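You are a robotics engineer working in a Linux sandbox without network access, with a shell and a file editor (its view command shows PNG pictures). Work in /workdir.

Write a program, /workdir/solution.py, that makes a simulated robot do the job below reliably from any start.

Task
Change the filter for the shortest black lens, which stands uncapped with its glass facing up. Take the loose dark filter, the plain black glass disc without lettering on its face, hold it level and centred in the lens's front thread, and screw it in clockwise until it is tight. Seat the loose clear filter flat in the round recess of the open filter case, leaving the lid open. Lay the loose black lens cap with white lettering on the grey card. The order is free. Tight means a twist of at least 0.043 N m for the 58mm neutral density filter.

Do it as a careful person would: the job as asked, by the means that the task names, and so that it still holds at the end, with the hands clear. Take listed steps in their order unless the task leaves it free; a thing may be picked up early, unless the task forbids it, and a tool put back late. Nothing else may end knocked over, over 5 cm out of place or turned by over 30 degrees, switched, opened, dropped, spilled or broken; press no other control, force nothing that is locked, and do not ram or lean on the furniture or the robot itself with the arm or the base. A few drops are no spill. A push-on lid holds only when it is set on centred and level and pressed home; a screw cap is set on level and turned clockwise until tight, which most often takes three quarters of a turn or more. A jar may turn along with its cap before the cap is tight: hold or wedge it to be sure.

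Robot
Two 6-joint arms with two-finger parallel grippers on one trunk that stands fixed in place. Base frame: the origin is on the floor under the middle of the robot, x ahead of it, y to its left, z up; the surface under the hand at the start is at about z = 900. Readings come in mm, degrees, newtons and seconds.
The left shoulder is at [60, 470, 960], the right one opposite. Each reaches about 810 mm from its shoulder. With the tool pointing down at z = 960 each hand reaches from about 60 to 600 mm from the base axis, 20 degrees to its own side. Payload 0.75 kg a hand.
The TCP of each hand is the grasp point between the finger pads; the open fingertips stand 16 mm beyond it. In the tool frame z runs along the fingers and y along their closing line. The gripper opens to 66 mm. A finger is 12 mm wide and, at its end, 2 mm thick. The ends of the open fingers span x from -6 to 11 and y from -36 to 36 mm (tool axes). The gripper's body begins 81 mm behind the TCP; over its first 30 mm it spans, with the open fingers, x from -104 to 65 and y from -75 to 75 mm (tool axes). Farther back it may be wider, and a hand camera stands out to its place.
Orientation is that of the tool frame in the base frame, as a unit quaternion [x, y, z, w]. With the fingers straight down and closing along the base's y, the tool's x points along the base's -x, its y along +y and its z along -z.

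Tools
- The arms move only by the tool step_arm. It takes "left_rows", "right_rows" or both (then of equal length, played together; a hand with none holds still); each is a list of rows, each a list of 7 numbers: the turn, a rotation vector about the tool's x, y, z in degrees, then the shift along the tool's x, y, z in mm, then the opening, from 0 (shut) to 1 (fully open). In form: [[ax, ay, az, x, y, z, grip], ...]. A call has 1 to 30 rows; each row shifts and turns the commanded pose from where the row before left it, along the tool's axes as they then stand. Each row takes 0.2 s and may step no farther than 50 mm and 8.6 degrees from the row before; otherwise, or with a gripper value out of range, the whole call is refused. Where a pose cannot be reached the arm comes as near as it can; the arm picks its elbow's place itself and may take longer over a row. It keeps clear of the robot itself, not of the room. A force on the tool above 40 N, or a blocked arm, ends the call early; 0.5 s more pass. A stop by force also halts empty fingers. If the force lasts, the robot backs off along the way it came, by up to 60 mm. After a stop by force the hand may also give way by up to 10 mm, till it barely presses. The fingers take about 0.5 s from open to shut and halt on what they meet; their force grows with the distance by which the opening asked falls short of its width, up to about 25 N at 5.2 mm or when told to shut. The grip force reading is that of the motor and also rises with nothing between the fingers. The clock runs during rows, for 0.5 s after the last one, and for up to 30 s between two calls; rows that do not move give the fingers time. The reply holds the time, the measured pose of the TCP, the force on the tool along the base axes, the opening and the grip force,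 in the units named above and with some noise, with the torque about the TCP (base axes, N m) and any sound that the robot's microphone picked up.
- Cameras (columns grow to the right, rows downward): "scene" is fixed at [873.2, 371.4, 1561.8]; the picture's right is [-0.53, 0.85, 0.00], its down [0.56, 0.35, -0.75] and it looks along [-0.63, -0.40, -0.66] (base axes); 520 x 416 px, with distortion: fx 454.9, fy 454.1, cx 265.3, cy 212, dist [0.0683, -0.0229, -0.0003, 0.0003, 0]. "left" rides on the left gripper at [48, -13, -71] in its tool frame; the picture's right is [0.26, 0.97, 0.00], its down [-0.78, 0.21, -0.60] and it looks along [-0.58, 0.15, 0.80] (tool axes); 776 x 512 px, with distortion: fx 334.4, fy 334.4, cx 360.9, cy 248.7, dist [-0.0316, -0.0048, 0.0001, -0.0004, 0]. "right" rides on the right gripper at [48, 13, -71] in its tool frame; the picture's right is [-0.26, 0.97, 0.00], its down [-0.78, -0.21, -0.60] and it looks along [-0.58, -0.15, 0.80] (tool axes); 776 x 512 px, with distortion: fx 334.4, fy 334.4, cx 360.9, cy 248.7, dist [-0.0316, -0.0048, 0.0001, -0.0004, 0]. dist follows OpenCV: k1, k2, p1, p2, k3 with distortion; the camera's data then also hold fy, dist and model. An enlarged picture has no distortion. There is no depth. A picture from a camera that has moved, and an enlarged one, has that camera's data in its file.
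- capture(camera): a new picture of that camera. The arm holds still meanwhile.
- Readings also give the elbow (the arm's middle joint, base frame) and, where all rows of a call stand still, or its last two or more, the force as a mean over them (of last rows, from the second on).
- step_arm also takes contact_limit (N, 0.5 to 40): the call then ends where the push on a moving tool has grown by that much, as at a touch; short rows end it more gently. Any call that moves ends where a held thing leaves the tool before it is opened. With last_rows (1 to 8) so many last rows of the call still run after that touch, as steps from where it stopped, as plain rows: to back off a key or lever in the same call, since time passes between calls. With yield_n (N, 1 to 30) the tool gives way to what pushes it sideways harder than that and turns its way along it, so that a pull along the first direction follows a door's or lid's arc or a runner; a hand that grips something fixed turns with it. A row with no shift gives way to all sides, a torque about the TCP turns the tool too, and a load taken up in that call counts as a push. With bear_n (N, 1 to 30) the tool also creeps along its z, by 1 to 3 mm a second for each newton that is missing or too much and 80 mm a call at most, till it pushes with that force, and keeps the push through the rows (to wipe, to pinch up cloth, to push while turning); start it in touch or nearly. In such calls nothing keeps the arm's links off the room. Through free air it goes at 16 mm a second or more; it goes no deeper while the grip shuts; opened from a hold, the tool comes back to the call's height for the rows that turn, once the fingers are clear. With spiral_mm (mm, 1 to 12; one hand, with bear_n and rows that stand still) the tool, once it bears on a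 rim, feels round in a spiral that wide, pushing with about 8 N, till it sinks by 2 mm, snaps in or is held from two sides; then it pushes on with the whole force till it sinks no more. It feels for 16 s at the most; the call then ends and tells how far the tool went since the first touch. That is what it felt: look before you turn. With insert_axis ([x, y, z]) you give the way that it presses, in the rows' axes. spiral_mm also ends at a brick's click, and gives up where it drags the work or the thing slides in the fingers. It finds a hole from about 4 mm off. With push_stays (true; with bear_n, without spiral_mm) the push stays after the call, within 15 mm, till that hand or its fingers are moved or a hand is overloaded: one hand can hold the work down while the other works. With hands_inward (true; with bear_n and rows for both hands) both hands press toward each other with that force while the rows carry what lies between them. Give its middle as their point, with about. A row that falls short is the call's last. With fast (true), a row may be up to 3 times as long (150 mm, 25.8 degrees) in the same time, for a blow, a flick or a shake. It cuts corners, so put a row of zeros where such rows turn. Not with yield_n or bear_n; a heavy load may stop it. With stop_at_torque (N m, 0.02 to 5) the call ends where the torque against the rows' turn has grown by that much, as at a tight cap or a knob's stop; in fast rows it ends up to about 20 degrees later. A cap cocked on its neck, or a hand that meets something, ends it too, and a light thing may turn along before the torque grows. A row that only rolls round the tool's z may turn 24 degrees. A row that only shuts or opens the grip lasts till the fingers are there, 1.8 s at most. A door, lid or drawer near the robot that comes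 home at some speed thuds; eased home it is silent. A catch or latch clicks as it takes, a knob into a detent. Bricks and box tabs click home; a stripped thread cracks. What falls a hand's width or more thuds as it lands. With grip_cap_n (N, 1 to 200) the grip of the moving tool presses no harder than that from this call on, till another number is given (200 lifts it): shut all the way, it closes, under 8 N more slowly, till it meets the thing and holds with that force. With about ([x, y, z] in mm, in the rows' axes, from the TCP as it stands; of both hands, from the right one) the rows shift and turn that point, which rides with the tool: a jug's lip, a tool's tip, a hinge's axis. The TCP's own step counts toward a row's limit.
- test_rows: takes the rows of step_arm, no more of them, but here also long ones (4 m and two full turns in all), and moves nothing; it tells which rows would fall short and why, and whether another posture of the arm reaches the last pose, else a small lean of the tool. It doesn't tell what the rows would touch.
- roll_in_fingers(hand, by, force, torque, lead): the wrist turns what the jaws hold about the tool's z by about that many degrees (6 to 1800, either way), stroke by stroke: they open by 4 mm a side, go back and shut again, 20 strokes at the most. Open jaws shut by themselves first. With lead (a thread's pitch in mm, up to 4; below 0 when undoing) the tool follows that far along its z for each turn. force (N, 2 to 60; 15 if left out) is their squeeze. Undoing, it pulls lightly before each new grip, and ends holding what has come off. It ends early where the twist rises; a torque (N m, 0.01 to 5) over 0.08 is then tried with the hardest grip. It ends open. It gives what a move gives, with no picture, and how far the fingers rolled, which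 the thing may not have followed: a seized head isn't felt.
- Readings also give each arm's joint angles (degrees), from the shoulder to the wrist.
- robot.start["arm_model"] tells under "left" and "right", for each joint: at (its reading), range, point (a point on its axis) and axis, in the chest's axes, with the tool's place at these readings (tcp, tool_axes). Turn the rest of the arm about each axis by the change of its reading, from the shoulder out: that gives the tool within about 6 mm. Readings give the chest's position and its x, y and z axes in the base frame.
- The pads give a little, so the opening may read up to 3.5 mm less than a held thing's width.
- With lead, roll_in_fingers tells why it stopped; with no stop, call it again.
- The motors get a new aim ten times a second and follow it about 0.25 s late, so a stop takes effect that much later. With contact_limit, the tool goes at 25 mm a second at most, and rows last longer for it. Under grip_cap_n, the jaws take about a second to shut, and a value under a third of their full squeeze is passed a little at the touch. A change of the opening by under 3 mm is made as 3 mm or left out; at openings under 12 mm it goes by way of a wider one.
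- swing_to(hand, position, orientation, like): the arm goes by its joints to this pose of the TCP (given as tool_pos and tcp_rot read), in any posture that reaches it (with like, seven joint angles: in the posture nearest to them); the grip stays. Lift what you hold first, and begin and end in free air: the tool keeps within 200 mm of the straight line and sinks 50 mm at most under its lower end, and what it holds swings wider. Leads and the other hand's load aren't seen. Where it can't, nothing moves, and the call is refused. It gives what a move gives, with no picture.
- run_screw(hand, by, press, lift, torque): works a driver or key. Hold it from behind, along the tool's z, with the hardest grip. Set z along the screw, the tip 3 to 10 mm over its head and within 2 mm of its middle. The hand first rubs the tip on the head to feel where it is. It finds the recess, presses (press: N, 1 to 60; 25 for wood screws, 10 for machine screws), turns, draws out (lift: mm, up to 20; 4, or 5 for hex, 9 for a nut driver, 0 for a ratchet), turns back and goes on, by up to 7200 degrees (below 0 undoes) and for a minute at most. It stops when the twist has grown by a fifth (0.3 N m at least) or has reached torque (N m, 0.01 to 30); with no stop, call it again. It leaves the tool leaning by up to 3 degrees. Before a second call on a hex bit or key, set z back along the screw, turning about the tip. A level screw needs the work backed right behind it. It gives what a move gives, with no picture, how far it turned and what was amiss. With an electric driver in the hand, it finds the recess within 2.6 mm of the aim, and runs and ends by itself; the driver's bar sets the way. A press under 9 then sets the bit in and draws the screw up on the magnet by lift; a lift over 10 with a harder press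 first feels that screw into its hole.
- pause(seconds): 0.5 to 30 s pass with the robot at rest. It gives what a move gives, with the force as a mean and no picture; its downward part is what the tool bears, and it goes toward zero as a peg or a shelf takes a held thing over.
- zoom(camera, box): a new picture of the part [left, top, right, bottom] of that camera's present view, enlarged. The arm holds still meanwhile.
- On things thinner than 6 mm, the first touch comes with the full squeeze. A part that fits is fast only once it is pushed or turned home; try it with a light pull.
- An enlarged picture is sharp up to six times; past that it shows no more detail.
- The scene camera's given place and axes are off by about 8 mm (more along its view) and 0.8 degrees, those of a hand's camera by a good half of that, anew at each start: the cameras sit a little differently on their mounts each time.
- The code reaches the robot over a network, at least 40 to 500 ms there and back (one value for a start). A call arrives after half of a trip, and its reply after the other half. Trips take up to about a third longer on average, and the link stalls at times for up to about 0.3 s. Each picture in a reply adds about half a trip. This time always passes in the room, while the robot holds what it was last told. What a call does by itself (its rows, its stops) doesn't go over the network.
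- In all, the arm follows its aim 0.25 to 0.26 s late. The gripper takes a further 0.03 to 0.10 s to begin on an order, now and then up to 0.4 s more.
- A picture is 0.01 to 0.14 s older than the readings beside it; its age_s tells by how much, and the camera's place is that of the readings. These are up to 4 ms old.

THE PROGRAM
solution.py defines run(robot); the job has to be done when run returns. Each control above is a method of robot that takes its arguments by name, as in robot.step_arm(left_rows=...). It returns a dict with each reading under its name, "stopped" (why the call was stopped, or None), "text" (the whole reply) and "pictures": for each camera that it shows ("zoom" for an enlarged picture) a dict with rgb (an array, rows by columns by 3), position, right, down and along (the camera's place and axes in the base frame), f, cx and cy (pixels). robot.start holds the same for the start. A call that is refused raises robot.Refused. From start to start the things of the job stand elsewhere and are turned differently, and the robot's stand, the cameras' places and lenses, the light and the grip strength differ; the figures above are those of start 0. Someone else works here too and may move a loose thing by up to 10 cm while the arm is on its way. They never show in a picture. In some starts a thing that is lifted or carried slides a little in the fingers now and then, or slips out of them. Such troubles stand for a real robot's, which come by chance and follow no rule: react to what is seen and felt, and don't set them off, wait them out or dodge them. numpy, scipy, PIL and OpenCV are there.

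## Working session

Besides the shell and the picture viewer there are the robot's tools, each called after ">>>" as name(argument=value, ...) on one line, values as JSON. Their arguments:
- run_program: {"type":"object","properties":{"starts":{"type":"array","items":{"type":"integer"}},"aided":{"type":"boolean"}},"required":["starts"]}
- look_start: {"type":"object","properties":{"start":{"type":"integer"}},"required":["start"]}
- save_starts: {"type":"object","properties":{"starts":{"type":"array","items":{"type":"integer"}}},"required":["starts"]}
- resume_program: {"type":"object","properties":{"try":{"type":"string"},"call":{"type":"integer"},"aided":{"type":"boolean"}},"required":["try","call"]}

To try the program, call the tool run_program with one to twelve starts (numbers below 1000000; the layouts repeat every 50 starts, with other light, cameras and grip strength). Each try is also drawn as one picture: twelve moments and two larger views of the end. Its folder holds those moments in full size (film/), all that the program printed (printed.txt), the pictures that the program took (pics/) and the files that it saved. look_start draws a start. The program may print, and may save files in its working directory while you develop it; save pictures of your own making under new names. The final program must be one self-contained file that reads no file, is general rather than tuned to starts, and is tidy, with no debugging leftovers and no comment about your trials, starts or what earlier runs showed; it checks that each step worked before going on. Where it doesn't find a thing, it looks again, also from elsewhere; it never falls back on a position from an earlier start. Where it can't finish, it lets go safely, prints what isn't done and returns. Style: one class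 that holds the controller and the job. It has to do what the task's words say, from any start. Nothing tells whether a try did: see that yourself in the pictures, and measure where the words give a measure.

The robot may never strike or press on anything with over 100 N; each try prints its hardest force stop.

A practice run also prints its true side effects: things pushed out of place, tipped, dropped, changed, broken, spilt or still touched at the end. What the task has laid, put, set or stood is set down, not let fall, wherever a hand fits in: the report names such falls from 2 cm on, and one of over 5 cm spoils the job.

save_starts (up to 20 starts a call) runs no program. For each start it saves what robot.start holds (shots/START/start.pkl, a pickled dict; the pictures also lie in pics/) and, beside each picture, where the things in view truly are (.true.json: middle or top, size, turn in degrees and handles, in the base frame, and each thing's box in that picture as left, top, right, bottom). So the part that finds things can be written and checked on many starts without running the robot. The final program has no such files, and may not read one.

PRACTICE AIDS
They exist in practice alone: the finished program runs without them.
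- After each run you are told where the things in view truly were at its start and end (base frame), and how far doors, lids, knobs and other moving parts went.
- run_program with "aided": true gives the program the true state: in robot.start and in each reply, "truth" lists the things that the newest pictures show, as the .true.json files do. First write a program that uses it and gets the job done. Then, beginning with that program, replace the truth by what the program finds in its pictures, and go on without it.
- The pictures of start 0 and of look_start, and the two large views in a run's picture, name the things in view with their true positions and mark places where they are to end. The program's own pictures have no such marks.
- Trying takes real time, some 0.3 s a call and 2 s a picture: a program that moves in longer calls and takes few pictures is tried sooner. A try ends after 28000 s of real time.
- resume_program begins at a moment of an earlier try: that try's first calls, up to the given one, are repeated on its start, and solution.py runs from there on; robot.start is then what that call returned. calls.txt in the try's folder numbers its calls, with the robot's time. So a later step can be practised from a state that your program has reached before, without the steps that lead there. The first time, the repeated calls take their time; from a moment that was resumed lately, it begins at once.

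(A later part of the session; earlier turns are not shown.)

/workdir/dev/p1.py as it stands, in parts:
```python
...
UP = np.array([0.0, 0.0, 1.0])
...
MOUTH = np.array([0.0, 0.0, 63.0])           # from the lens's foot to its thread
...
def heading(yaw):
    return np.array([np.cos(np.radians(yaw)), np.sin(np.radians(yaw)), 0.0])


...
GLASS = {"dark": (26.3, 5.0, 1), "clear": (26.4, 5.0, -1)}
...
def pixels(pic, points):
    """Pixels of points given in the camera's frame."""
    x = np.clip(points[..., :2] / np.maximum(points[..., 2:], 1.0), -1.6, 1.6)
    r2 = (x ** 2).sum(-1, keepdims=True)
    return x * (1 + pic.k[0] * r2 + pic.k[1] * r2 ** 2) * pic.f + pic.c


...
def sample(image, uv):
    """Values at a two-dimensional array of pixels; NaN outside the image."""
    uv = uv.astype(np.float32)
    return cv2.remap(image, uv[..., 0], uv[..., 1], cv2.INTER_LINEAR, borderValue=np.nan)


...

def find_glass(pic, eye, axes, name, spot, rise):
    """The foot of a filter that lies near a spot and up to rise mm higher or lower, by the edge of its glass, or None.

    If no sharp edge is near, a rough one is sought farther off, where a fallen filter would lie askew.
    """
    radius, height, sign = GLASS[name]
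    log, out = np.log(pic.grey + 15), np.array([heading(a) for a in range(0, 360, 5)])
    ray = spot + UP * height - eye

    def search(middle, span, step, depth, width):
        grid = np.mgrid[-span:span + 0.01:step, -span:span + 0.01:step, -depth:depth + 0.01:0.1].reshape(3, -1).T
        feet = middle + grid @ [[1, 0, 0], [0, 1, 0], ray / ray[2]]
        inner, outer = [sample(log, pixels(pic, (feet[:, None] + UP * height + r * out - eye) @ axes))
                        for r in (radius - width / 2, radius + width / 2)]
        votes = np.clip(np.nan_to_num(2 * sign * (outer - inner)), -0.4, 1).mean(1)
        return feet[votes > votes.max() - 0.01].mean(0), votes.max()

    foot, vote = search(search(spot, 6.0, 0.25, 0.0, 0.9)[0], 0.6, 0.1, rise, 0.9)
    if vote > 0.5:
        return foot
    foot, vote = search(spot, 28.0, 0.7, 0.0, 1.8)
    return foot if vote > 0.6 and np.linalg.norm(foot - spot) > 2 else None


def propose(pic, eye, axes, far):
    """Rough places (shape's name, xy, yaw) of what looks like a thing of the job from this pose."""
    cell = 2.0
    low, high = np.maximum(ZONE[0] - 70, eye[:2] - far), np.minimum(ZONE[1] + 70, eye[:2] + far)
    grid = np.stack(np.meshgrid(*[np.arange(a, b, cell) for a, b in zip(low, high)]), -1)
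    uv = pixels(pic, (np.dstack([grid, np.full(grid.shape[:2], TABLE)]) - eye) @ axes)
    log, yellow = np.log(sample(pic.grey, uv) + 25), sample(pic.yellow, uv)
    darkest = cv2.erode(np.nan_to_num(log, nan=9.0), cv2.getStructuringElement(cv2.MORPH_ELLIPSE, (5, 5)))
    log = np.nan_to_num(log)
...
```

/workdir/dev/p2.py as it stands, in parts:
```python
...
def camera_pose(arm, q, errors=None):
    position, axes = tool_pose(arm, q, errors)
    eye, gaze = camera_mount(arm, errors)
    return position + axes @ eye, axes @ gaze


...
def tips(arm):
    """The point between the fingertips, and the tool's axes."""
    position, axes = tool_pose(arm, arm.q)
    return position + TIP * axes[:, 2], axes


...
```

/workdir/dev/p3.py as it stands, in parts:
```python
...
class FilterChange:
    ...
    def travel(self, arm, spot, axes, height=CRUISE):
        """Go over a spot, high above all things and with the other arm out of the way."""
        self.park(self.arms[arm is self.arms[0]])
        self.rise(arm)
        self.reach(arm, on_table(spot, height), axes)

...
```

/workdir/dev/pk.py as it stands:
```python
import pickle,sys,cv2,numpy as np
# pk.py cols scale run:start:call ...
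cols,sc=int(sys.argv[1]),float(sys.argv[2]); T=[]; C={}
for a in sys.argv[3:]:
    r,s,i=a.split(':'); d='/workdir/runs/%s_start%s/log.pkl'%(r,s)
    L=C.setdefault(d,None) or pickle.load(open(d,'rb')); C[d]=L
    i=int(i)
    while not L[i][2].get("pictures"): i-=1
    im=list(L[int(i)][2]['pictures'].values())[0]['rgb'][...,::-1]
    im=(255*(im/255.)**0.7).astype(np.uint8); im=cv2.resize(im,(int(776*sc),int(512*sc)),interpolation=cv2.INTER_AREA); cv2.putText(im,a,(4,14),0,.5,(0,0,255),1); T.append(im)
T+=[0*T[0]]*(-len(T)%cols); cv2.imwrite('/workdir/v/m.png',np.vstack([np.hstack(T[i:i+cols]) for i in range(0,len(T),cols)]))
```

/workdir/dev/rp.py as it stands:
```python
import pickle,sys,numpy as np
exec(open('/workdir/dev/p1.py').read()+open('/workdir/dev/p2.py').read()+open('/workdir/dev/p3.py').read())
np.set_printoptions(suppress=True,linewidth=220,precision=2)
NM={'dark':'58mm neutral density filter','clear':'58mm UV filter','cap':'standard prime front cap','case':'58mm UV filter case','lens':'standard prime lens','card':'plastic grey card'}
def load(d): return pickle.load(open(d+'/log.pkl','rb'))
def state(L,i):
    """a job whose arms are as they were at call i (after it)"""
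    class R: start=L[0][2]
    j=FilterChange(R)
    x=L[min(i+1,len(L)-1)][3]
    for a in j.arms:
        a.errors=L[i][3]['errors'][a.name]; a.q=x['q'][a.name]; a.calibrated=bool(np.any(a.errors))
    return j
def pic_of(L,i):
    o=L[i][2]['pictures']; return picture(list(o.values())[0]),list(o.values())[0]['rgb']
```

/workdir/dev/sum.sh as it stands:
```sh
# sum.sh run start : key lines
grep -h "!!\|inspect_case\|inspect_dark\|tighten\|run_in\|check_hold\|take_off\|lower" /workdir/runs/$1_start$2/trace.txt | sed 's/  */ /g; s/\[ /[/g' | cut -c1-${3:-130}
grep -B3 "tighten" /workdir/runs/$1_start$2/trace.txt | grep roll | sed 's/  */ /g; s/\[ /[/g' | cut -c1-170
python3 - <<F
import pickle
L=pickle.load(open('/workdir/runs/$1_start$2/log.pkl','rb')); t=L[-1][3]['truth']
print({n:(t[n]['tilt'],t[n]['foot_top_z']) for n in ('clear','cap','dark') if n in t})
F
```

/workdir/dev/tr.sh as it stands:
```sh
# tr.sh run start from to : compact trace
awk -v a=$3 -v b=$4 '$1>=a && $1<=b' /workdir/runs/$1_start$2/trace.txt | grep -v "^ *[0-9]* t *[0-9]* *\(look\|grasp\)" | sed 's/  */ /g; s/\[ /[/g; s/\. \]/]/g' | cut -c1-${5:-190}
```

```bash
cd /workdir; sh dev/tr.sh 035 23 260 470 200
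```

```text
264 t 407 measure left case [372.6 300.5 900] [1] -> fit [372.13 301.12 900.36] up [-0.14 -0.22] sh 0.80 clear[370, 298]/43/1/903 case[369, 299]/121/0/900
267 t 413 shut left [1] -> tip [376.3 299.4 907.6] tilt [-0.2 0] q5 16 gap 59.3 Fz -0.1 tw -0.030
270 t 416 carry left [372.6 300.5 913] [3] -> tip [376.1 299.8 915.6] tilt [-0. -0.1] q5 17 gap 59.3 Fz 0.1 tw -0.039
271 t 416 measure left case [372.6 300.5 900] [1] -> fit [371.95 301.29 900.26] up [-0.13 0.05] sh 0.53 clear[369, 299]/43/1/911 case[369, 299]/121/0/900
273 t 418 carry left [371.5 301.7 908.3] [2] -> tip [376.1 300.9 910.4] tilt [-0. 0.] q5 16 gap 59.3 Fz -0.1 tw 0.030
283 t 427 carry left [371.5 301.7 904.7] [10] -> tip [375.6 300.8 907.5] tilt [-0.1 0] q5 16 gap 59.3 Fz -0.5 tw 0.040
284 t 428 release left [1] -> tip [375.7 301.1 907.6] tilt [-0. 0.1] q5 16 gap 65.9 Fz 0.1 tw 0.040
284 t 428 set_in_case left [372.6 300.5 900] [17] -> 
289 t 436 measure left case [372.6 300.5 900] [1] -> fit [372.95 301.41 899.64] up [-0.2 -0.04] sh 0.89 clear[369, 300]/43/0/903 case[369, 299]/121/0/900
292 t 442 measure left case [372.6 300.5 900] [1] -> fit [373.03 300.86 899.37] up [-0.05 0.06] sh 0.86 clear[369, 300]/43/0/903 case[369, 299]/121/0/900
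292 t 442 inspect_case left [372.6 300.5 900] [8] -> [0.1 0.3 0] [0.1 0.5 -0] 
292 t 442 seat_clear [74] -> 
297 t 455 locate right lens [5] -> [374.2 -67.3 900] 
301 t 464 measure right lens [374.2 -67.3 900] [1] -> fit [374.7 -67.29 901.09] up [0.03 -0.41] sh 0.91 lens[380, -70]/-90/0/908
307 t 476 locate right dark [6] -> [444.4 -167.1 900] 
313 t 485 measure right dark [444.4 -167.1 900] [1] -> fit [445.57 -166.32 900.26] up [0.05 -0.55] sh 0.96 dark[450, -170]/-90/0/900
316 t 490 shut right [1] -> tip [445.6 -166.1 903.9] tilt [-0. 0.1] q5 -61 gap 58.5 Fz 1.4 tw -0.002
319 t 493 measure right dark [447.9 -166.9 926.5] [1] -> fit [447.92 -166.47 926.74] up [-0.42 -0.83] sh 0.94 dark[453, -170]/-90/0/926
319 t 493 check_hold right [1] -> foot [-0.27 -0.03 3.4 ]
319 t 493 pick right dark 0 [18] -> 
319 t 493 fetch dark right 0 [18] -> right 0 
327 t 509 measure right lens [374.7 -67.3 901.1] [1] -> fit [374.44 -67.34 901.08] up [0. -0.] sh 0.78 dark[379, -70]/30/1/978 lens[380, -70]/-90/0/908
327 t 509 measure right dark [374.7 -67.2 981.1] [0] -> fit [373.9 -67.48 979.47] up [-0.4 -0.18] sh 0.79 dark[379, -70]/30/1/978 lens[380, -70]/-90/0/908
327 t 509 check_hold right shape [0] -> !! the dark has slid to the ends of the fingers foot [-1.09 -0.27 5.04]
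327 t 509 set_on_lens right [4] -> !! the dark has slid to the ends of the fingers 
327 t 509 screw_in_dark [35] -> !! the dark has slid to the ends of the fingers 
333 t 522 carry right [445.6 -166.3 912.3] [2] -> tip [445. -168.4 917.1] tilt [0.2 0.1] q5 -61 gap 56.8 Fz 0.2 tw -0.002
335 t 524 carry right [445.6 -166.3 902.3] [2] -> tip [445.7 -167.4 905.8] tilt [0. -0.1] q5 -61 gap 56.8 Fz -0.1 tw -0.043
336 t 526 release right [1] -> tip [445.6 -167.3 906.1] tilt [-0.1 -0] q5 -61 gap 65.9 Fz -2.7 tw 0.005
338 t 530 set_down right [445.6 -166.3 900.3] [11] -> 
344 t 542 measure right lens [374.4 -67.3 901.1] [1] -> fit [374.67 -67.18 901.02] up [-0.09 -0.39] sh 0.91 lens[380, -70]/-90/0/908
350 t 554 locate right dark [6] -> [446.2 -166.3 900] 
355 t 562 measure right dark [446.2 -166.3 900] [1] -> fit [446.6 -165.95 900.16] up [0.08 -0.63] sh 0.98 dark[451, -170]/-88/0/900
361 t 570 shut right [1] -> tip [447.1 -165.3 903.1] tilt [0.2 0] q5 -61 gap 58.5 Fz 2.8 tw -0.020
364 t 573 measure right dark [447. -165.9 927] [1] -> fit [447.53 -165.54 927.02] up [-0.26 -0.53] sh 0.91 dark[452, -169]/-88/0/927
364 t 573 check_hold right [1] -> foot [0.31 0.03 2.92]
364 t 573 pick right dark 0 [20] -> 
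364 t 573 fetch dark right 0 [20] -> right 0 
372 t 589 measure right lens [374.7 -67.2 901] [1] -> fit [374.53 -67.25 901.02] up [0. -0.] sh 0.77 dark[380, -69]/33/1/979 lens[380, -70]/-90/0/908
372 t 589 measure right dark [375.5 -66.8 982.8] [0] -> fit [375.01 -66.89 980.4 ] up [-0.4 -0.55] sh 0.79 dark[380, -69]/33/1/979 lens[380, -70]/-90/0/908
372 t 589 check_hold right shape [0] -> !! the dark has slid to the ends of the fingers foot [-0.19 -0.17 5.3 ]
372 t 589 set_on_lens right [4] -> !! the dark has slid to the ends of the fingers 
372 t 589 screw_in_dark [34] -> !! the dark has slid to the ends of the fingers 
378 t 601 carry right [446.6 -166. 912.2] [2] -> tip [447.2 -166.2 918.3] tilt [0.1 -0.2] q5 -60 gap 56.4 Fz -5.3 tw -0.018
380 t 604 carry right [446.6 -166. 902.2] [2] -> tip [446.5 -166.2 906.9] tilt [0. -0.] q5 -61 gap 56.4 Fz -4.5 tw -0.016
381 t 606 release right [1] -> tip [448.1 -165.2 906.7] tilt [0.5 0.2] q5 -61 gap 65.9 Fz 1.9 tw 0.028
383 t 610 set_down right [446.6 -166. 900.2] [11] -> 
389 t 622 measure right lens [374.5 -67.2 901] [1] -> fit [374.65 -67.07 901.07] up [-0.06 -0.41] sh 0.91 lens[380, -70]/-90/0/908
395 t 634 locate right dark [6] -> [447.7 -166. 900] 
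400 t 642 measure right dark [447.7 -166. 900] [1] -> fit [447.78 -165.49 900.05] up [0.14 -0.57] sh 0.98 dark[452, -169]/-85/0/900
404 t 649 shut right [1] -> tip [447.6 -164.8 904] tilt [-0.1 -0] q5 -61 gap 58.7 Fz 0.6 tw 0.022
407 t 651 measure right dark [448.2 -165.5 925.3] [1] -> fit [448.16 -165.42 925.71] up [-0.07 -0.61] sh 0.96 dark[453, -169]/-85/0/925
407 t 651 check_hold right [1] -> foot [0.67 0.01 3.45]
407 t 651 pick right dark 0 [18] -> 
407 t 651 fetch dark right 0 [18] -> right 0 
415 t 667 measure right lens [374.6 -67.1 901.1] [1] -> fit [374.61 -67.39 901.08] up [0. -0.] sh 0.78 dark[377, -72]/34/0/978 lens[380, -70]/-90/0/908
415 t 667 measure right dark [375.2 -67.7 981.3] [0] -> !! a thing isn't where it was expected dark[377, -72]/34/0/978 lens[380, -70]/-90/0/908
415 t 667 check_hold right shape [0] -> !! a thing isn't where it was expected foot [0.67 0.01 3.45]
415 t 667 set_on_lens right [4] -> !! a thing isn't where it was expected 
415 t 667 screw_in_dark [32] -> !! a thing isn't where it was expected 
418 t 674 set_down right [447.8 -165.5 900.1] [3] -> !! the dark has slipped out 
420 t 677 release right [1] -> tip [426.9 -138.3 1004.6] tilt [-0. 0.1] q5 -91 gap 65.9 Fz 5.4 tw -0.052
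423 t 682 locate right dark [3] -> [435.9 -144.5 900] 
429 t 694 measure right lens [374.6 -67.4 901.1] [1] -> fit [374.83 -67.44 901.17] up [-0.02 -0.42] sh 0.92 lens[380, -70]/-90/0/908
435 t 706 locate right dark [6] -> [435.6 -144.3 900] 
440 t 714 measure right dark [435.6 -144.3 900] [1] -> fit [435.74 -143.79 900.16] up [0. -0.78] sh 1.00 dark[440, -148]/-38/0/900
444 t 721 shut right [1] -> tip [435.4 -143.3 902.6] tilt [0. 0.1] q5 -76 gap 58.7 Fz 1.6 tw -0.021
447 t 723 measure right dark [435.9 -142.7 926.4] [1] -> fit [435.63 -142.44 926.65] up [0.21 -0.6 ] sh 0.99 dark[441, -146]/-38/0/926
447 t 723 check_hold right [1] -> foot [0.19 -0.01 2.18]
447 t 723 pick right dark 0 [18] -> 
447 t 723 fetch dark right 0 [18] -> right 0 
455 t 740 measure right lens [374.8 -67.4 901.2] [1] -> fit [374.79 -67.16 901.16] up [-0. -0.] sh 0.72 dark[381, -69]/61/4/979 lens[380, -70]/-90/0/908
455 t 740 measure right dark [375.9 -66.8 983] [0] -> fit [375.73 -66.9 982.88] up [-3.13 -1.42] sh 0.86 dark[381, -69]/61/4/979 lens[380, -70]/-90/0/908
455 t 740 check_hold right shape [0] -> foot [-0.04 -0.04 2.35]
457 t 743 carry right [374.8 -67.2 971.2] [2] -> tip [374.1 -67. 973] tilt [0.1 0.2] q5 -165 gap 58.7 Fz 6.9 tw -0.002
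459 t 745 carry right [374.8 -67.2 965.7] [2] -> tip [374.3 -67.7 968.1] tilt [-0.1 0.1] q5 -165 gap 58.7 Fz -3.2 tw -0.027
461 t 756 roll right 330 11.5 [1] -> 278.7 tip [372.6 -67.4 965.1] tilt [-0.5 -0.2] q5 114 gap 58.7 Fz 2.4 tw -0.136 lens[378, -71]/-97/0/908 dark[378, -71]/142/0/962
463 t 759 release right [1] -> tip [372.8 -67.3 965.1] tilt [-0.5 -0.1] q5 113 gap 65.9 Fz 3.6 tw -0.013 lens[379, -70]/-97/0/908 dark[379, -70]/142/0/963
463 t 759 run_in right [4] -> 278.66480100670924
463 t 759 set_on_lens right [12] -> 
469 t 774 measure right lens [374.8 -67.2 901.2] [1] -> fit [373.57 -67.35 901.16] up [0. -0.] sh 0.59 dark[379, -70]/142/0/963 lens[379, -70]/-97/0/908
469 t 774 inspect_dark right [1] -> [-0.3 -0.1 -0.9] 
```

```bash
cd /workdir; cat dev/slips.py; python3 - <<'E'
import pickle,numpy as np
L=pickle.load(open('runs/035_start23/log.pkl','rb'))
for i in list(range(165,180))+list(range(316,330))+list(range(361,374))+list(range(404,420)):
    n,k,o,m=L[i]
    side='left' if i<300 else 'right'
    t=m['truth']['clear' if i<300 else 'dark']
    print(i,n,o.get('time_s'),o.get(side+'_finger_gap'),o.get(side+'_grip_force'),o.get(side+'_tool_pos'),t['centre'],t['foot_top_z'],t['tilt'],m['tag'][-1:],o.get('stopped'))
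E
```

```text
import pickle,glob,numpy as np,sys
n=0
for d in sorted(glob.glob('runs/0*_start*')):
    if int(d[5:8])<int(sys.argv[1]): continue
    try: L=pickle.load(open(d+'/log.pkl','rb'))
    except Exception: continue
    n+=1
    shut={}
    for i,e in enumerate(L[1:],1):
        if len(e)<4 or not isinstance(e[1],dict): continue
        name,k,o,m=e
        if 'grip_cap_n' in k:
            a='left' if 'left_rows' in k else 'right'; shut[a]=(i,o['time_s'],np.array(o[a+'_tool_pos'])); shut['n']=shut.get('n',0)+1
        if o.get('stopped') and 'left the tool' in o['stopped']:
            a='left' if '(left' in o['stopped'] else 'right'
            if a in shut:
                p=np.array(o[a+'_tool_pos']); print(d[5:],i,a,'grasp#',shut['n'],'dt %.1f'%(o['time_s']-shut[a][1]),'dxy %.0f'%np.linalg.norm((p-shut[a][2])[:2]),'z %.0f'%p[2],(m or {}).get('tag',[''])[:2])
print(n)
165 step_arm 276.4 59.1 18.3 [386.0, 129.1, 918.6] [384.0, 129.0, 904.0] [900.0, 908.0] 0 ['shut'] None
166 step_arm 278.0 59.1 18.4 [386.1, 129.2, 945.2] [384.0, 129.0, 931.0] [927.0, 934.0] 0 ['pick'] None
167 swing_to 278.8 59.1 18.0 [386.5, 129.3, 945.5] [385.0, 130.0, 931.0] [927.0, 935.0] 0 ['pick'] None
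168 zoom None None None None [385.0, 129.0, 931.0] [927.0, 935.0] 0 ['measure'] None
169 step_arm 281.6 59.1 18.3 [387.0, 127.8, 1019.9] [385.0, 129.0, 1005.0] [1001.0, 1009.0] 0 ['seat_clear'] None
170 swing_to 282.5 59.1 17.6 [386.5, 128.8, 1020.0] [384.0, 129.0, 1005.0] [1001.0, 1009.0] 1 ['seat_clear'] None
171 step_arm 285.9 56.8 17.0 [366.2, 299.8, 1020.5] [363.0, 298.0, 1004.0] [1000.0, 1008.0] 1 ['seat_clear'] None
172 swing_to 286.7 56.8 16.8 [366.4, 300.0, 1020.1] [363.0, 299.0, 1003.0] [1000.0, 1007.0] 1 ['seat_clear'] None
173 step_arm 290.5 56.8 17.1 [371.2, 300.6, 930.5] [368.0, 299.0, 913.0] [909.0, 917.0] 1 ['carry'] None
174 swing_to 291.3 56.8 16.8 [371.4, 300.8, 930.3] [369.0, 299.0, 913.0] [909.0, 917.0] 1 ['carry'] None
175 zoom None None None None [369.0, 299.0, 913.0] [909.0, 917.0] 1 ['measure'] None
176 step_arm 293.0 56.6 16.2 [377.4, 300.5, 926.8] [374.0, 299.0, 910.0] [906.0, 914.0] 1 ['carry'] None
177 swing_to 293.8 56.6 16.1 [377.8, 300.6, 926.8] [375.0, 299.0, 910.0] [906.0, 914.0] 1 ['carry'] None
178 swing_to 294.7 56.6 16.8 [378.3, 300.5, 926.4] [375.0, 299.0, 909.0] [905.0, 914.0] 2 ['carry'] None
179 swing_to 295.5 56.6 16.3 [378.5, 300.5, 926.1] [375.0, 299.0, 909.0] [904.0, 914.0] 2 ['carry'] None
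316 step_arm 490.4 58.5 18.3 [450.4, -168.1, 919.9] [450.0, -169.0, 904.0] [900.0, 907.0] 0 ['shut'] None
317 step_arm 492.0 58.5 18.7 [452.0, -169.3, 945.9] [452.0, -171.0, 930.0] [926.0, 933.0] 0 ['pick'] None
318 swing_to 492.8 58.5 17.6 [452.8, -168.7, 946.2] [452.0, -170.0, 930.0] [926.0, 934.0] 0 ['pick'] None
319 zoom None None None None [453.0, -170.0, 930.0] [926.0, 934.0] 0 ['measure'] None
320 step_arm 495.6 58.5 17.7 [453.0, -168.5, 1019.7] [453.0, -169.0, 1004.0] [1000.0, 1007.0] 0 ['screw_in_dark'] None
321 swing_to 496.4 58.5 17.9 [453.2, -169.0, 1020.3] [453.0, -170.0, 1004.0] [1000.0, 1008.0] 0 ['screw_in_dark'] None
322 step_arm 499.4 58.5 18.1 [380.2, -67.4, 1022.2] [381.0, -69.0, 1006.0] [1002.0, 1009.0] 1 ['screw_in_dark'] None
323 swing_to 500.3 58.5 17.9 [380.5, -67.0, 1022.2] [381.0, -69.0, 1006.0] [1002.0, 1009.0] 1 ['screw_in_dark'] None
324 step_arm 506.9 56.8 16.1 [379.9, -67.9, 999.9] [379.0, -70.0, 982.0] [978.0, 986.0] 1 ['set_on_lens'] None
325 step_arm 508.1 56.8 16.3 [379.9, -67.9, 1000.2] [379.0, -70.0, 982.0] [978.0, 986.0] 1 ['set_on_lens'] None
326 swing_to 508.9 56.8 16.5 [380.3, -67.5, 1000.3] [379.0, -70.0, 982.0] [978.0, 986.0] 1 ['set_on_lens'] None
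327 zoom None None None None [379.0, -70.0, 982.0] [978.0, 986.0] 1 ['measure'] None
328 step_arm 510.7 56.8 16.2 [380.3, -67.9, 1022.0] [379.0, -70.0, 1004.0] [1000.0, 1008.0] 1 ['set_down'] None
329 swing_to 511.6 56.8 16.7 [380.7, -67.4, 1022.1] [380.0, -70.0, 1004.0] [1000.0, 1008.0] 1 ['set_down'] None
361 step_arm 570.4 58.5 18.3 [451.8, -167.2, 919.2] [452.0, -169.0, 904.0] [900.0, 907.0] 0 ['shut'] None
362 step_arm 572.0 58.5 18.5 [451.9, -167.3, 945.8] [452.0, -169.0, 930.0] [926.0, 933.0] 0 ['pick'] None
363 swing_to 572.8 58.5 18.7 [452.4, -167.1, 946.0] [452.0, -169.0, 930.0] [927.0, 934.0] 0 ['pick'] None
364 zoom None None None None [452.0, -169.0, 930.0] [927.0, 934.0] 0 ['measure'] None
365 step_arm 575.7 58.5 18.7 [452.5, -166.6, 1019.9] [452.0, -168.0, 1004.0] [1000.0, 1007.0] 0 ['screw_in_dark'] None
366 swing_to 576.5 58.5 18.6 [453.0, -166.3, 1020.4] [453.0, -168.0, 1004.0] [1001.0, 1008.0] 0 ['screw_in_dark'] None
367 step_arm 579.3 56.4 17.4 [379.0, -68.1, 1021.9] [379.0, -70.0, 1003.0] [1000.0, 1007.0] 1 ['screw_in_dark'] None
368 swing_to 580.1 56.4 18.4 [379.3, -67.8, 1021.8] [380.0, -70.0, 1003.0] [1000.0, 1007.0] 1 ['screw_in_dark'] None
369 step_arm 586.8 56.4 16.9 [380.5, -67.4, 1001.6] [380.0, -69.0, 983.0] [979.0, 987.0] 1 ['set_on_lens'] None
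370 step_arm 588.0 56.4 17.9 [380.6, -67.4, 1001.5] [380.0, -69.0, 983.0] [979.0, 987.0] 1 ['set_on_lens'] None
371 swing_to 588.8 56.4 17.0 [380.6, -67.4, 1001.5] [380.0, -69.0, 983.0] [979.0, 987.0] 1 ['set_on_lens'] None
372 zoom None None None None [380.0, -69.0, 983.0] [979.0, 987.0] 1 ['measure'] None
373 step_arm 590.4 56.4 17.4 [380.4, -67.7, 1020.8] [380.0, -70.0, 1002.0] [998.0, 1006.0] 1 ['set_down'] None
404 step_arm 648.6 58.7 18.3 [452.4, -166.7, 920.0] [452.0, -169.0, 904.0] [900.0, 907.0] 0 ['shut'] None
405 step_arm 650.2 58.7 18.5 [452.3, -167.2, 944.9] [452.0, -170.0, 929.0] [925.0, 932.0] 0 ['pick'] None
406 swing_to 651.1 58.7 18.3 [453.0, -166.6, 945.2] [453.0, -169.0, 929.0] [925.0, 932.0] 0 ['pick'] None
407 zoom None None None None [453.0, -169.0, 929.0] [925.0, 932.0] 0 ['measure'] None
408 step_arm 653.9 58.7 18.3 [453.5, -166.7, 1020.9] [453.0, -169.0, 1005.0] [1001.0, 1008.0] 0 ['screw_in_dark'] None
409 swing_to 654.7 58.7 18.1 [454.3, -166.2, 1021.1] [454.0, -168.0, 1005.0] [1001.0, 1008.0] 0 ['screw_in_dark'] None
410 step_arm 657.5 58.7 18.4 [380.7, -66.6, 1021.9] [380.0, -69.0, 1005.0] [1001.0, 1009.0] 0 ['screw_in_dark'] None
411 swing_to 658.3 58.7 18.0 [380.9, -66.5, 1020.7] [381.0, -69.0, 1004.0] [1000.0, 1008.0] 0 ['screw_in_dark'] None
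412 step_arm 664.9 56.4 17.3 [379.9, -68.9, 1000.2] [377.0, -73.0, 981.0] [978.0, 985.0] 0 ['set_on_lens'] None
413 step_arm 666.1 56.4 17.6 [379.8, -68.9, 1000.6] [377.0, -73.0, 982.0] [978.0, 985.0] 0 ['set_on_lens'] None
414 swing_to 667.0 56.4 17.5 [380.1, -68.5, 1000.5] [377.0, -72.0, 982.0] [978.0, 985.0] 0 ['set_on_lens'] None
415 zoom None None None None [377.0, -72.0, 982.0] [978.0, 985.0] 0 ['measure'] None
416 step_arm 668.8 56.4 17.6 [379.9, -68.8, 1021.9] [377.0, -72.0, 1003.0] [999.0, 1007.0] 0 ['set_down'] None
417 swing_to 669.6 56.4 17.5 [379.5, -69.2, 1022.8] [377.0, -73.0, 1004.0] [1000.0, 1008.0] 0 ['set_down'] None
418 step_arm 674.2 10.1 0.0 [432.2, -140.1, 1020.6] [440.0, -148.0, 903.0] [900.0, 907.0] 0 ['set_down'] stopped in row 16 (right hand): the held thing left the tool; the commanded pose is now the measured one
419 swing_to 675.0 0.0 18.0 [432.2, -139.9, 1020.6] [440.0, -148.0, 903.0] [900.0, 907.0] 0 [] None
```

```bash
cd /workdir; cat > dev/slides.py <<'E'
import pickle,glob,numpy as np,sys
for d in sorted(glob.glob('runs/0*_start*')):
    if int(d[5:8])<int(sys.argv[1]) or int(d[5:8]) in (32,33,34): continue
    try: L=pickle.load(open(d+'/log.pkl','rb'))
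    except Exception: continue
    g0={};out=[];n=0
    for i,e in enumerate(L[1:],1):
        name,k,o,m=e
        if not isinstance(k,dict) or 'left_finger_gap' not in o: continue
        for a in ('left','right'):
            g=o[a+'_finger_gap']
            if 'grip_cap_n' in k and a+'_rows' in k: g0[a]=g; n+=1
            elif a in g0:
                if g>63: del g0[a]
                elif g<g0[a]-0.7: out.append('%d:%s %.1f>%.1f'%(i,m['tag'][-1],g0[a],g)); g0[a]=g
                if g<50: g0.pop(a,None)
    print(d[5:],n,out)
E
python3 dev/slides.py 29; for s in 22; do cat runs/035_start$s/printed.txt; sh dev/sum.sh 035 $s; done
```

```text
029_start0 67 []
029_start44 48 ['466:set_down 58.8>56.2']
029_start5 21 ['422:screw_in_dark 57.9>34.9']
030_start2 6 []
030_start28 6 ['114:set_down 58.9>24.8', '252:set_on_lens 58.6>56.5']
030_start31 5 []
030_start7 6 []
031_start1 6 []
031_start10 8 ['232:carry 59.2>39.2', '503:set_on_lens 58.5>57.4', '556:roll 58.5>57.7']
031_start11 6 []
031_start12 5 []
031_start3 6 []
031_start4 5 []
031_start47 5 []
031_start6 6 []
031_start8 8 ['151:set_down 59.2>25.2', '209:seat_clear 58.8>56.0']
031_start9 7 ['121:set_down 59.1>30.0', '184:pick 58.7>57.6', '185:pick 57.6>56.2', '189:seat_clear 56.2>2.7', '230:seat_clear 58.7>57.0', '232:carry 57.0>56.2']
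035_start10 7 ['251:screw_in_dark 58.5>57.4']
035_start22 8 []
035_start23 12 ['171:seat_clear 59.1>56.8', '324:set_on_lens 58.5>56.8', '367:screw_in_dark 58.5>56.4', '412:set_on_lens 58.7>56.4', '418:set_down 56.4>10.1']
035_start24 6 []
035_start25 5 []
035_start26 9 []
035_start27 5 []
035_start29 7 []
Trying to screw in the dark filter: a thing isn't where it was expected
101 t 181 check_hold right [1] -> foot [5.14 -0.11 3.59]
139 t 243 check_hold left [6] -> foot [6.55 0.21 1.3 ]
173 t 300 check_hold left [1] -> foot [4.65 0.03 3.56]
199 t 343 inspect_case left [535.2 224. 900. ] [8] -> [0.9 0.2 0. ] [0.8 0.2 0. ] 
236 t 392 inspect_case left [535.2 224. 900. ] [8] -> [-0.2 -0.7 -0. ] [-0.1 -0.5 0. ] 
268 t 452 check_hold right [1] -> foot [0.04 -0.12 2.77]
278 t 470 check_hold right shape [0] -> foot [-1.56 -0.08 3.7 ]
292 t 484 inspect_dark right [1] -> [0.1 0.2 0. ] 
293 t 486 run_in right [5] -> 3.0718667000235484
298 t 491 inspect_dark right [1] -> [0.1 0.2 -0.2] 
316 t 516 measure right lens [382.2 -23.8 900.9] [3] -> !! a thing isn't where it was expected dark[379, -21]/64/0/964 lens[379, -
316 t 516 inspect_dark right [3] -> !! a thing isn't where it was expected 
316 t 516 run_in right [6] -> !! a thing isn't where it was expected 332.4778965055872
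316 t 516 screw_in_dark [80] -> !! a thing isn't where it was expected 
328 t 541 inspect_dark right [1] -> [0. -0.1 -1.3] 
337 t 558 inspect_dark right [1] -> [-0.2 -0.1 -1.4] 
342 t 566 run_in right [9] -> 661.8771516517478
350 t 585 inspect_dark right [1] -> [0. -0.1 -1.9] 
371 t 612 tighten right [14] -> True 760.9166178753567
378 t 622 inspect_dark right [1] -> [-0. -0. -2.2] 
368 t 608 roll right 10 4 [1] -> 10.01 tip [365.4 -47. 966.6] tilt [0.3 0.1] q5 -75 gap 58.8 Fz 11.7 tw 0.130 lens[363, -43]/-106/0/908 dark[363, -43]/5/0/961
369 t 610 roll right 10 4 [1] -> 9.744 tip [365.4 -47.2 966.5] tilt [0.2 0.2] q5 -66 gap 58.8 Fz 18.0 tw 0.188 lens[363, -43]/-116/0/908 dark[363, -43]/-5/0/961
{'clear': (0, [903.0, 910.0]), 'cap': (0, [902.0, 910.0]), 'dark': (0, [962.0, 969.0])}
```

```bash
cd /workdir; python3 dev/pk.py 2 0.8 035:22:292 035:22:316 035:23:175 035:23:415; sh dev/tr.sh 035 22 278 345 210
```

```text
278 t 470 measure right lens [382.6 -23.7 900.9] [3] -> fit [382.63 -23.91 900.9 ] up [0. -0.] sh 0.68 dark[377, -21]/35/2/974 lens[380, -20]/-90/0/908
278 t 470 measure right dark [380.9 -23.6 976.4] [0] -> fit [379.74 -24.74 975.4 ] up [-0.98 -0.9 ] sh 0.85 dark[377, -21]/35/2/974 lens[380, -20]/-90/0/908
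278 t 470 check_hold right shape [0] -> foot [-1.56 -0.08 3.7 ]
280 t 473 carry right [382.6 -23.9 970.9] [2] -> tip [383.3 -23.5 974.6] tilt [-0. -0.1] q5 -165 gap 58.5 Fz 5.0 tw 0.024
288 t 481 carry right [382.6 -23.9 965.4] [8] -> tip [383.9 -22.8 970.1] tilt [0.2 0.1] q5 -165 gap 58.5 Fz -7.6 tw 0.007
290 t 483 roll right 330 11.5 [1] -> 3.072 tip [383.8 -22.6 967.2] tilt [0. -0.2] q5 -162 gap 58.5 Fz 11.9 tw -0.146 lens[380, -20]/-94/0/908 dark[380, -20]/33/0/963
292 t 484 measure right lens [382.6 -23.9 900.9] [1] -> fit [382.22 -24.02 900.91] up [0. 0.] sh 0.45 dark[380, -20]/33/0/963 lens[380, -20]/-93/0/908
292 t 484 inspect_dark right [1] -> [0.1 0.2 0] 
293 t 486 release right [1] -> tip [384.1 -22.4 968] tilt [0.1 -0] q5 -162 gap 65.9 Fz -6.1 tw 0.043 lens[380, -20]/-93/0/908 dark[380, -20]/33/0/963
293 t 486 run_in right [5] -> 3.0718667000235484
293 t 486 set_on_lens right [21] -> 
298 t 491 measure right lens [382.2 -24. 900.9] [1] -> fit [382.23 -23.81 900.91] up [0. 0.] sh 0.59 dark[380, -20]/33/0/963 lens[380, -20]/-93/0/908
298 t 491 inspect_dark right [1] -> [0.1 0.2 -0.2] 
310 t 506 shut right [1] -> tip [382.7 -23.3 966.7] tilt [0.2 0.1] q5 -165 gap 58.8 Fz 5.5 tw 0.006
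312 t 514 roll right 330 11.5 [1] -> 329.4 tip [381.8 -23.6 965.5] tilt [0. -0.1] q5 164 gap 58.8 Fz 3.0 tw 0.001 lens[379, -21]/-95/0/908 dark[379, -21]/64/0/962
316 t 516 measure right lens [382.2 -23.8 900.9] [3] -> !! a thing isn't where it was expected dark[379, -21]/64/0/964 lens[379, -21]/-95/0/910
316 t 516 inspect_dark right [3] -> !! a thing isn't where it was expected 
316 t 516 run_in right [6] -> !! a thing isn't where it was expected 332.4778965055872
316 t 516 screw_in_dark [80] -> !! a thing isn't where it was expected 
318 t 519 release right [1] -> tip [381.7 -23.4 964.9] tilt [0. -0.1] q5 165 gap 65.9 Fz -1.3 tw -0.003
324 t 531 locate right lens [4] -> [384.3 -22.1 900] 
328 t 541 measure right lens [384.3 -22.1 900.9] [1] -> fit [381.42 -24.77 900.91] up [0. 0.] sh 0.68 dark[379, -21]/64/0/962 lens[379, -21]/-95/0/908
328 t 541 inspect_dark right [1] -> [0. -0.1 -1.3] 
333 t 550 shut right [1] -> tip [382. -24.3 967.6] tilt [0.2 0.2] q5 -165 gap 59.2 Fz 0.3 tw 0.014
335 t 557 roll right 330 11.5 [1] -> 329.4 tip [382.1 -23.7 966.4] tilt [0.4 0.3] q5 164 gap 59.2 Fz 18.2 tw 0.064 lens[379, -21]/-94/0/908 dark[379, -21]/95/0/961
337 t 558 measure right lens [381.4 -24.8 900.9] [1] -> fit [381.19 -24.86 900.91] up [0. 0.] sh 0.48 dark[379, -21]/95/0/962 lens[379, -21]/-94/0/909
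337 t 558 inspect_dark right [1] -> [-0.2 -0.1 -1.4] 
342 t 566 release right [1] -> tip [364.9 -46.3 967] tilt [0.5 0.3] q5 165 gap 65.9 Fz -0.9 tw -0.003 lens[362, -44]/-93/0/908 dark[362, -44]/95/0/962
342 t 566 run_in right [9] -> 661.8771516517478
```

View /workdir/v/m.png

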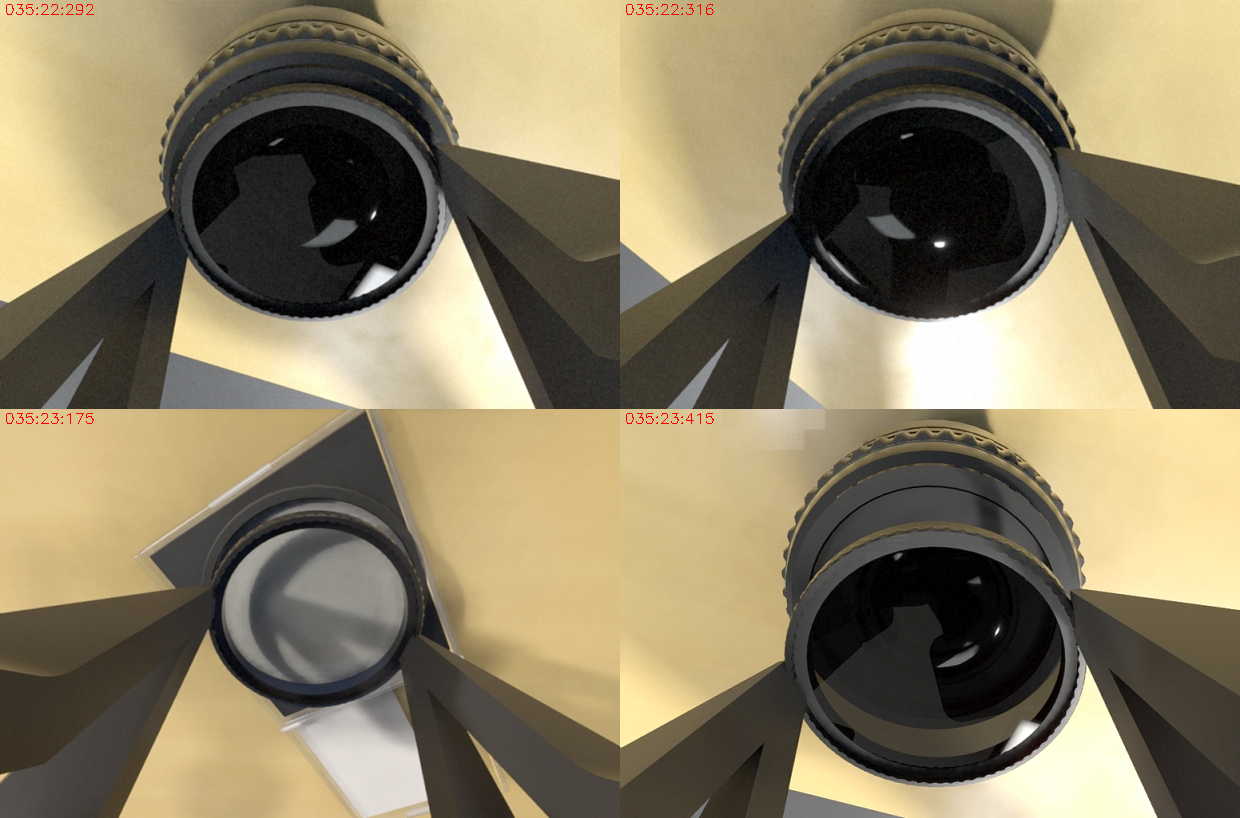

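```bash
cd /workdir
python3 - <<'E'
import re
p=open('dev/p1.py').read()
old=p[p.index('def find_glass'):p.index('def propose')]
new='''def find_glass(pic, eye, axes, name, spot, rise, fallen=True):
    """The foot of a filter that lies near a spot and up to rise mm higher or lower, by the edge of its glass, or None.

    If no sharp edge is near, a rough one is sought farther off, where a fallen filter would lie askew.
    """
    radius, height, sign = GLASS[name]
    log, out = np.log(pic.grey + 15), np.array([heading(a) for a in range(0, 360, 5)])
    ray = spot + UP * height - eye

    def search(middle, span, step, depths, width):
        across = np.arange(-span, span + 0.01, step)
        feet = middle + np.stack(np.meshgrid(across, across, depths), -1).reshape(-1, 3) @ [[1, 0, 0], [0, 1, 0], ray / ray[2]]
        inner, outer = [sample(log, pixels(pic, (feet[:, None] + UP * height + r * out - eye) @ axes))
                        for r in (radius - width / 2, radius + width / 2)]
        votes = np.clip(np.nan_to_num(2 * sign * (outer - inner)), -0.4, 1).mean(1)
        return feet[votes > votes.max() - 0.01].mean(0), votes.max()

    foot, _ = search(spot, 6.0, 0.25, np.unique([-0.7 * rise, 0, 0.7 * rise]), 0.9)
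    foot, vote = search(foot, 0.6, 0.1, np.arange(-rise, rise + 0.01, 0.1) + (spot - foot)[2], 0.9)
    if vote > 0.5:
        return foot
    foot, vote = search(spot, 28.0, 0.7, [0], 1.8)
    return foot if fallen and vote > 0.6 and np.linalg.norm(foot - spot) > 2 else None


'''
open('dev/p1.py','w').write(p.replace(old,new))
open('dev/old_glass.py','w').write(old.replace('def find_glass','def old_glass'))
E
cat > dev/g1.py <<'E'
exec(open('/workdir/dev/rp.py').read()); exec(open('/workdir/dev/old_glass.py').read())
import glob,time
for d in sorted(glob.glob('runs/03[0-5]_start*')):
    L=load(d)
    for i,e in enumerate(L):
        if e[0]!='zoom' or L[i+1][0]=='pause': continue
        tag=e[3]['tag']
        if tag[-2:]==['set_in_case','measure']:
            j=state(L,i); arm=[a for a in j.arms if a.name==e[1]['camera']][0]; pic,_=pic_of(L,i); tip,A=tips(arm)
            g=tip+A@[3.5,0,2.9]
            o=old_glass(pic,*camera_pose(arm,arm.q),'clear',g,2.0); t0=time.time(); n=find_glass(pic,*camera_pose(arm,arm.q),'clear',g-UP,3.0,False); dt=time.time()-t0
            gap=L[i-1][2].get(arm.name+'_finger_gap')
            print(d[5:],i,'held',gap,None if o is None else (o-tip)@A,None if n is None else (n-tip)@A,'%.2f'%dt)
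E
python3 dev/g1.py
```

```text
030_start2 236 held 58.5 [ 3.57 -0.19  2.88] [ 3.59 -0.19  2.87] 0.20
030_start28 206 held 58.9 [4.88 0.01 4.22] [4.85 0.02 4.26] 0.19
030_start31 181 held 59.0 [ 4.89 -0.14  3.01] [ 4.91 -0.14  2.98] 0.16
030_start7 211 held 58.5 [ 3.93 -0.11  3.53] [ 3.93 -0.11  3.53] 0.18
031_start1 210 held 58.6 [4.02 0.05 3.22] [4.03 0.05 3.22] 0.17
031_start10 182 held 59.2 [ 3.64 -0.06  2.86] [ 3.63 -0.05  2.87] 0.16
031_start10 206 held 59.2 [ 4.02 -0.01  4.02] [ 4.03 -0.01  4.01] 0.16
031_start11 183 held 59.3 [ 3.06 -0.16  3.2 ] [ 3.04 -0.15  3.23] 0.17
031_start12 171 held 58.6 [ 3.06 -0.07  3.12] [ 3.06 -0.07  3.12] 0.17
031_start3 180 held 58.5 [ 4.27 -0.08  3.26] [ 4.27 -0.07  3.27] 0.18
031_start4 155 held 58.7 [3.24 0.12 3.47] [3.25 0.1  3.46] 0.17
031_start47 143 held 58.5 [ 4.33 -0.07  2.83] [ 4.31 -0.05  2.85] 0.18
031_start6 192 held 58.6 [ 3.96 -0.32  3.39] [ 3.97 -0.33  3.37] 0.17
031_start8 213 held 56.0 [4.31 0.31 4.9 ] [ 4.04 -0.12  5.51] 0.17
031_start9 234 held 56.2 [4.17 0.06 4.91] [ 4.33 -0.04  5.69] 0.16
033_start13 348 held 58.8 [ 4.38 -0.07  3.57] [ 4.37 -0.07  3.58] 0.18
033_start13 378 held 58.8 [ 4.6  -0.11  3.49] [ 4.6  -0.11  3.49] 0.17Traceback (most recent call last):
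  File "/workdir/dev/g1.py", line 6, in <module>
    if e[0]!='zoom' or L[i+1][0]=='pause': continue
                       ~^^^^^
IndexError: list index out of range
```

```bash
cd /workdir; sed -i "s/if e\[0\]!='zoom' or/if e[0]!='zoom' or i+1==len(L) or/; s/03\[0-5\]/03[45]/" dev/g1.py; python3 dev/g1.py
cat > dev/g2.py <<'E'
exec(open('/workdir/dev/rp.py').read()); exec(open('/workdir/dev/old_glass.py').read())
import glob,time,re
from multiprocessing import Pool
def one(d):
    L=load(d); out=[]
    T={}
    for l in open(d+'/trace.txt'):
        m=re.match(r' *(\d+) t *\d+ +measure \w+ lens .*-> fit \[([^\]]*)\]',l)
        if m: T[int(m[1])]=np.array(m[2].split(),float)
    for i,e in enumerate(L[:-1]):
        if e[0]!='zoom' or L[i+1][0]=='pause' or i not in T: continue
        tag=e[3]['tag']
        if tag[-2:]==['inspect_dark','measure']:
            j=state(L,i); arm=[a for a in j.arms if a.name==e[1]['camera']][0]; pic,_=pic_of(L,i)
            g=T[i]+MOUTH
            o=old_glass(pic,*camera_pose(arm,arm.q),'dark',g-UP,2.5); n=find_glass(pic,*camera_pose(arm,arm.q),'dark',g-UP,2.5)
            if (o is None)!=(n is None) or (o is not None and np.abs(o-n).max()>0.08): out.append('%s %d %s %s'%(d[5:],i,None if o is None else o-g,None if n is None else n-g))
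            else: out.append(None)
    return out
with Pool(4) as p: R=sum(p.map(one,sorted(glob.glob('runs/03[0-5]_start*'))),[])
print(len(R)); print('\n'.join(r for r in R if r))
E
python3 dev/g2.py; nproc
```

```text
034_start18 323 held 58.7 [4.08 0.09 3.38] [4.1  0.08 3.37] 0.21
034_start19 333 held 58.6 [ 8.67 -1.66  3.45] [ 8.67 -1.66  3.45] 0.20
034_start19 361 held 58.6 [ 9.73 -1.6   3.32] [ 9.72 -1.6   3.35] 0.18
034_start19 393 held 58.6 [ 7.88 -0.71  3.8 ] [ 7.88 -0.71  3.79] 0.18
034_start19 426 held 58.6 [ 8.69 -0.45  3.83] [ 8.7  -0.45  3.81] 0.19
034_start19 455 held 58.6 [8.77 0.16 3.24] [5.24 1.05 6.88] 0.18
034_start19 484 held 58.6 [5.13 0.57 2.38] None 0.25
034_start19 557 held 58.6 [3.1  1.51 3.79] [3.1  1.51 3.75] 0.18
034_start19 587 held 58.9 [3.18 0.4  2.66] [ 4.48 -1.35  1.9 ] 0.19
034_start19 625 held 58.6 [ 5.37 -0.19  1.52] [7.37 0.24 6.58] 0.18
034_start19 661 held 57.5 [3.87 0.38 2.33] [3.88 0.39 2.3 ] 0.18
034_start19 710 held 58.6 [ 8.39 -0.47  2.04] [4.38 0.93 6.41] 0.19
034_start19 749 held 58.6 [3.   1.63 3.56] [10.59 -1.59  2.71] 0.18
034_start19 776 held 58.9 [ 4.9  -1.13  1.25] [ 5.09 -1.02  1.2 ] 0.18
034_start19 821 held 58.6 [ 9.28 -0.45  3.12] [ 6.89 -0.06  5.84] 0.19
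034_start19 850 held 58.6 [ 7.49 -1.65  2.65] [ 5.17 -0.15  1.32] 0.20
034_start19 875 held 58.9 [ 4.6  -0.85  3.21] [ 4.62 -0.85  3.18] 0.19
034_start19 904 held 58.6 [5.71 0.05 0.98] [7.51 0.43 5.72] 0.19
034_start20 342 held 58.9 [3.87 0.03 3.65] [3.85 0.04 3.67] 0.17
034_start21 314 held 58.9 [ 3.69 -0.14  2.47] [ 3.68 -0.15  2.48] 0.19
035_start10 205 held 58.8 [ 3.78 -0.11  3.33] [ 3.77 -0.11  3.34] 0.19
035_start22 181 held 58.8 [ 4.77 -0.16  3.89] [ 4.76 -0.16  3.9 ] 0.17
035_start22 211 held 58.8 [3.87 0.09 2.89] [3.87 0.09 2.89] 0.17
035_start23 175 held 56.8 [ 9.42 -1.36  3.45] [ 3.59 -0.23  4.93] 0.16
035_start23 246 held 59.3 [ 4.1  -0.1   3.38] [ 4.1  -0.1   3.39] 0.16
035_start23 271 held 59.3 [ 4.43 -0.3   2.8 ] [ 4.42 -0.29  2.81] 0.17
035_start24 202 held 58.4 [ 4.32 -0.27  2.77] [ 4.32 -0.27  2.78] 0.17
035_start25 146 held 59.0 [ 3.16 -0.1   3.44] [ 3.15 -0.1   3.45] 0.16
035_start26 173 held 58.9 [ 3.45 -0.13  3.88] [ 3.43 -0.13  3.9 ] 0.17
035_start26 202 held 58.9 [ 3.95 -0.42  3.38] [ 3.95 -0.42  3.38] 0.17
035_start26 228 held 58.9 [ 3.9  -0.1   3.97] [ 3.91 -0.1   3.96] 0.17
035_start27 140 held 58.7 [ 4.43 -0.08  3.08] [ 4.44 -0.08  3.07] 0.17
035_start29 192 held 58.6 [4.13 0.06 2.96] [4.11 0.06 2.99] 0.17
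035_start29 216 held 58.4 [ 3.97 -0.34  3.35] [ 3.98 -0.34  3.34] 0.17
84

2
```

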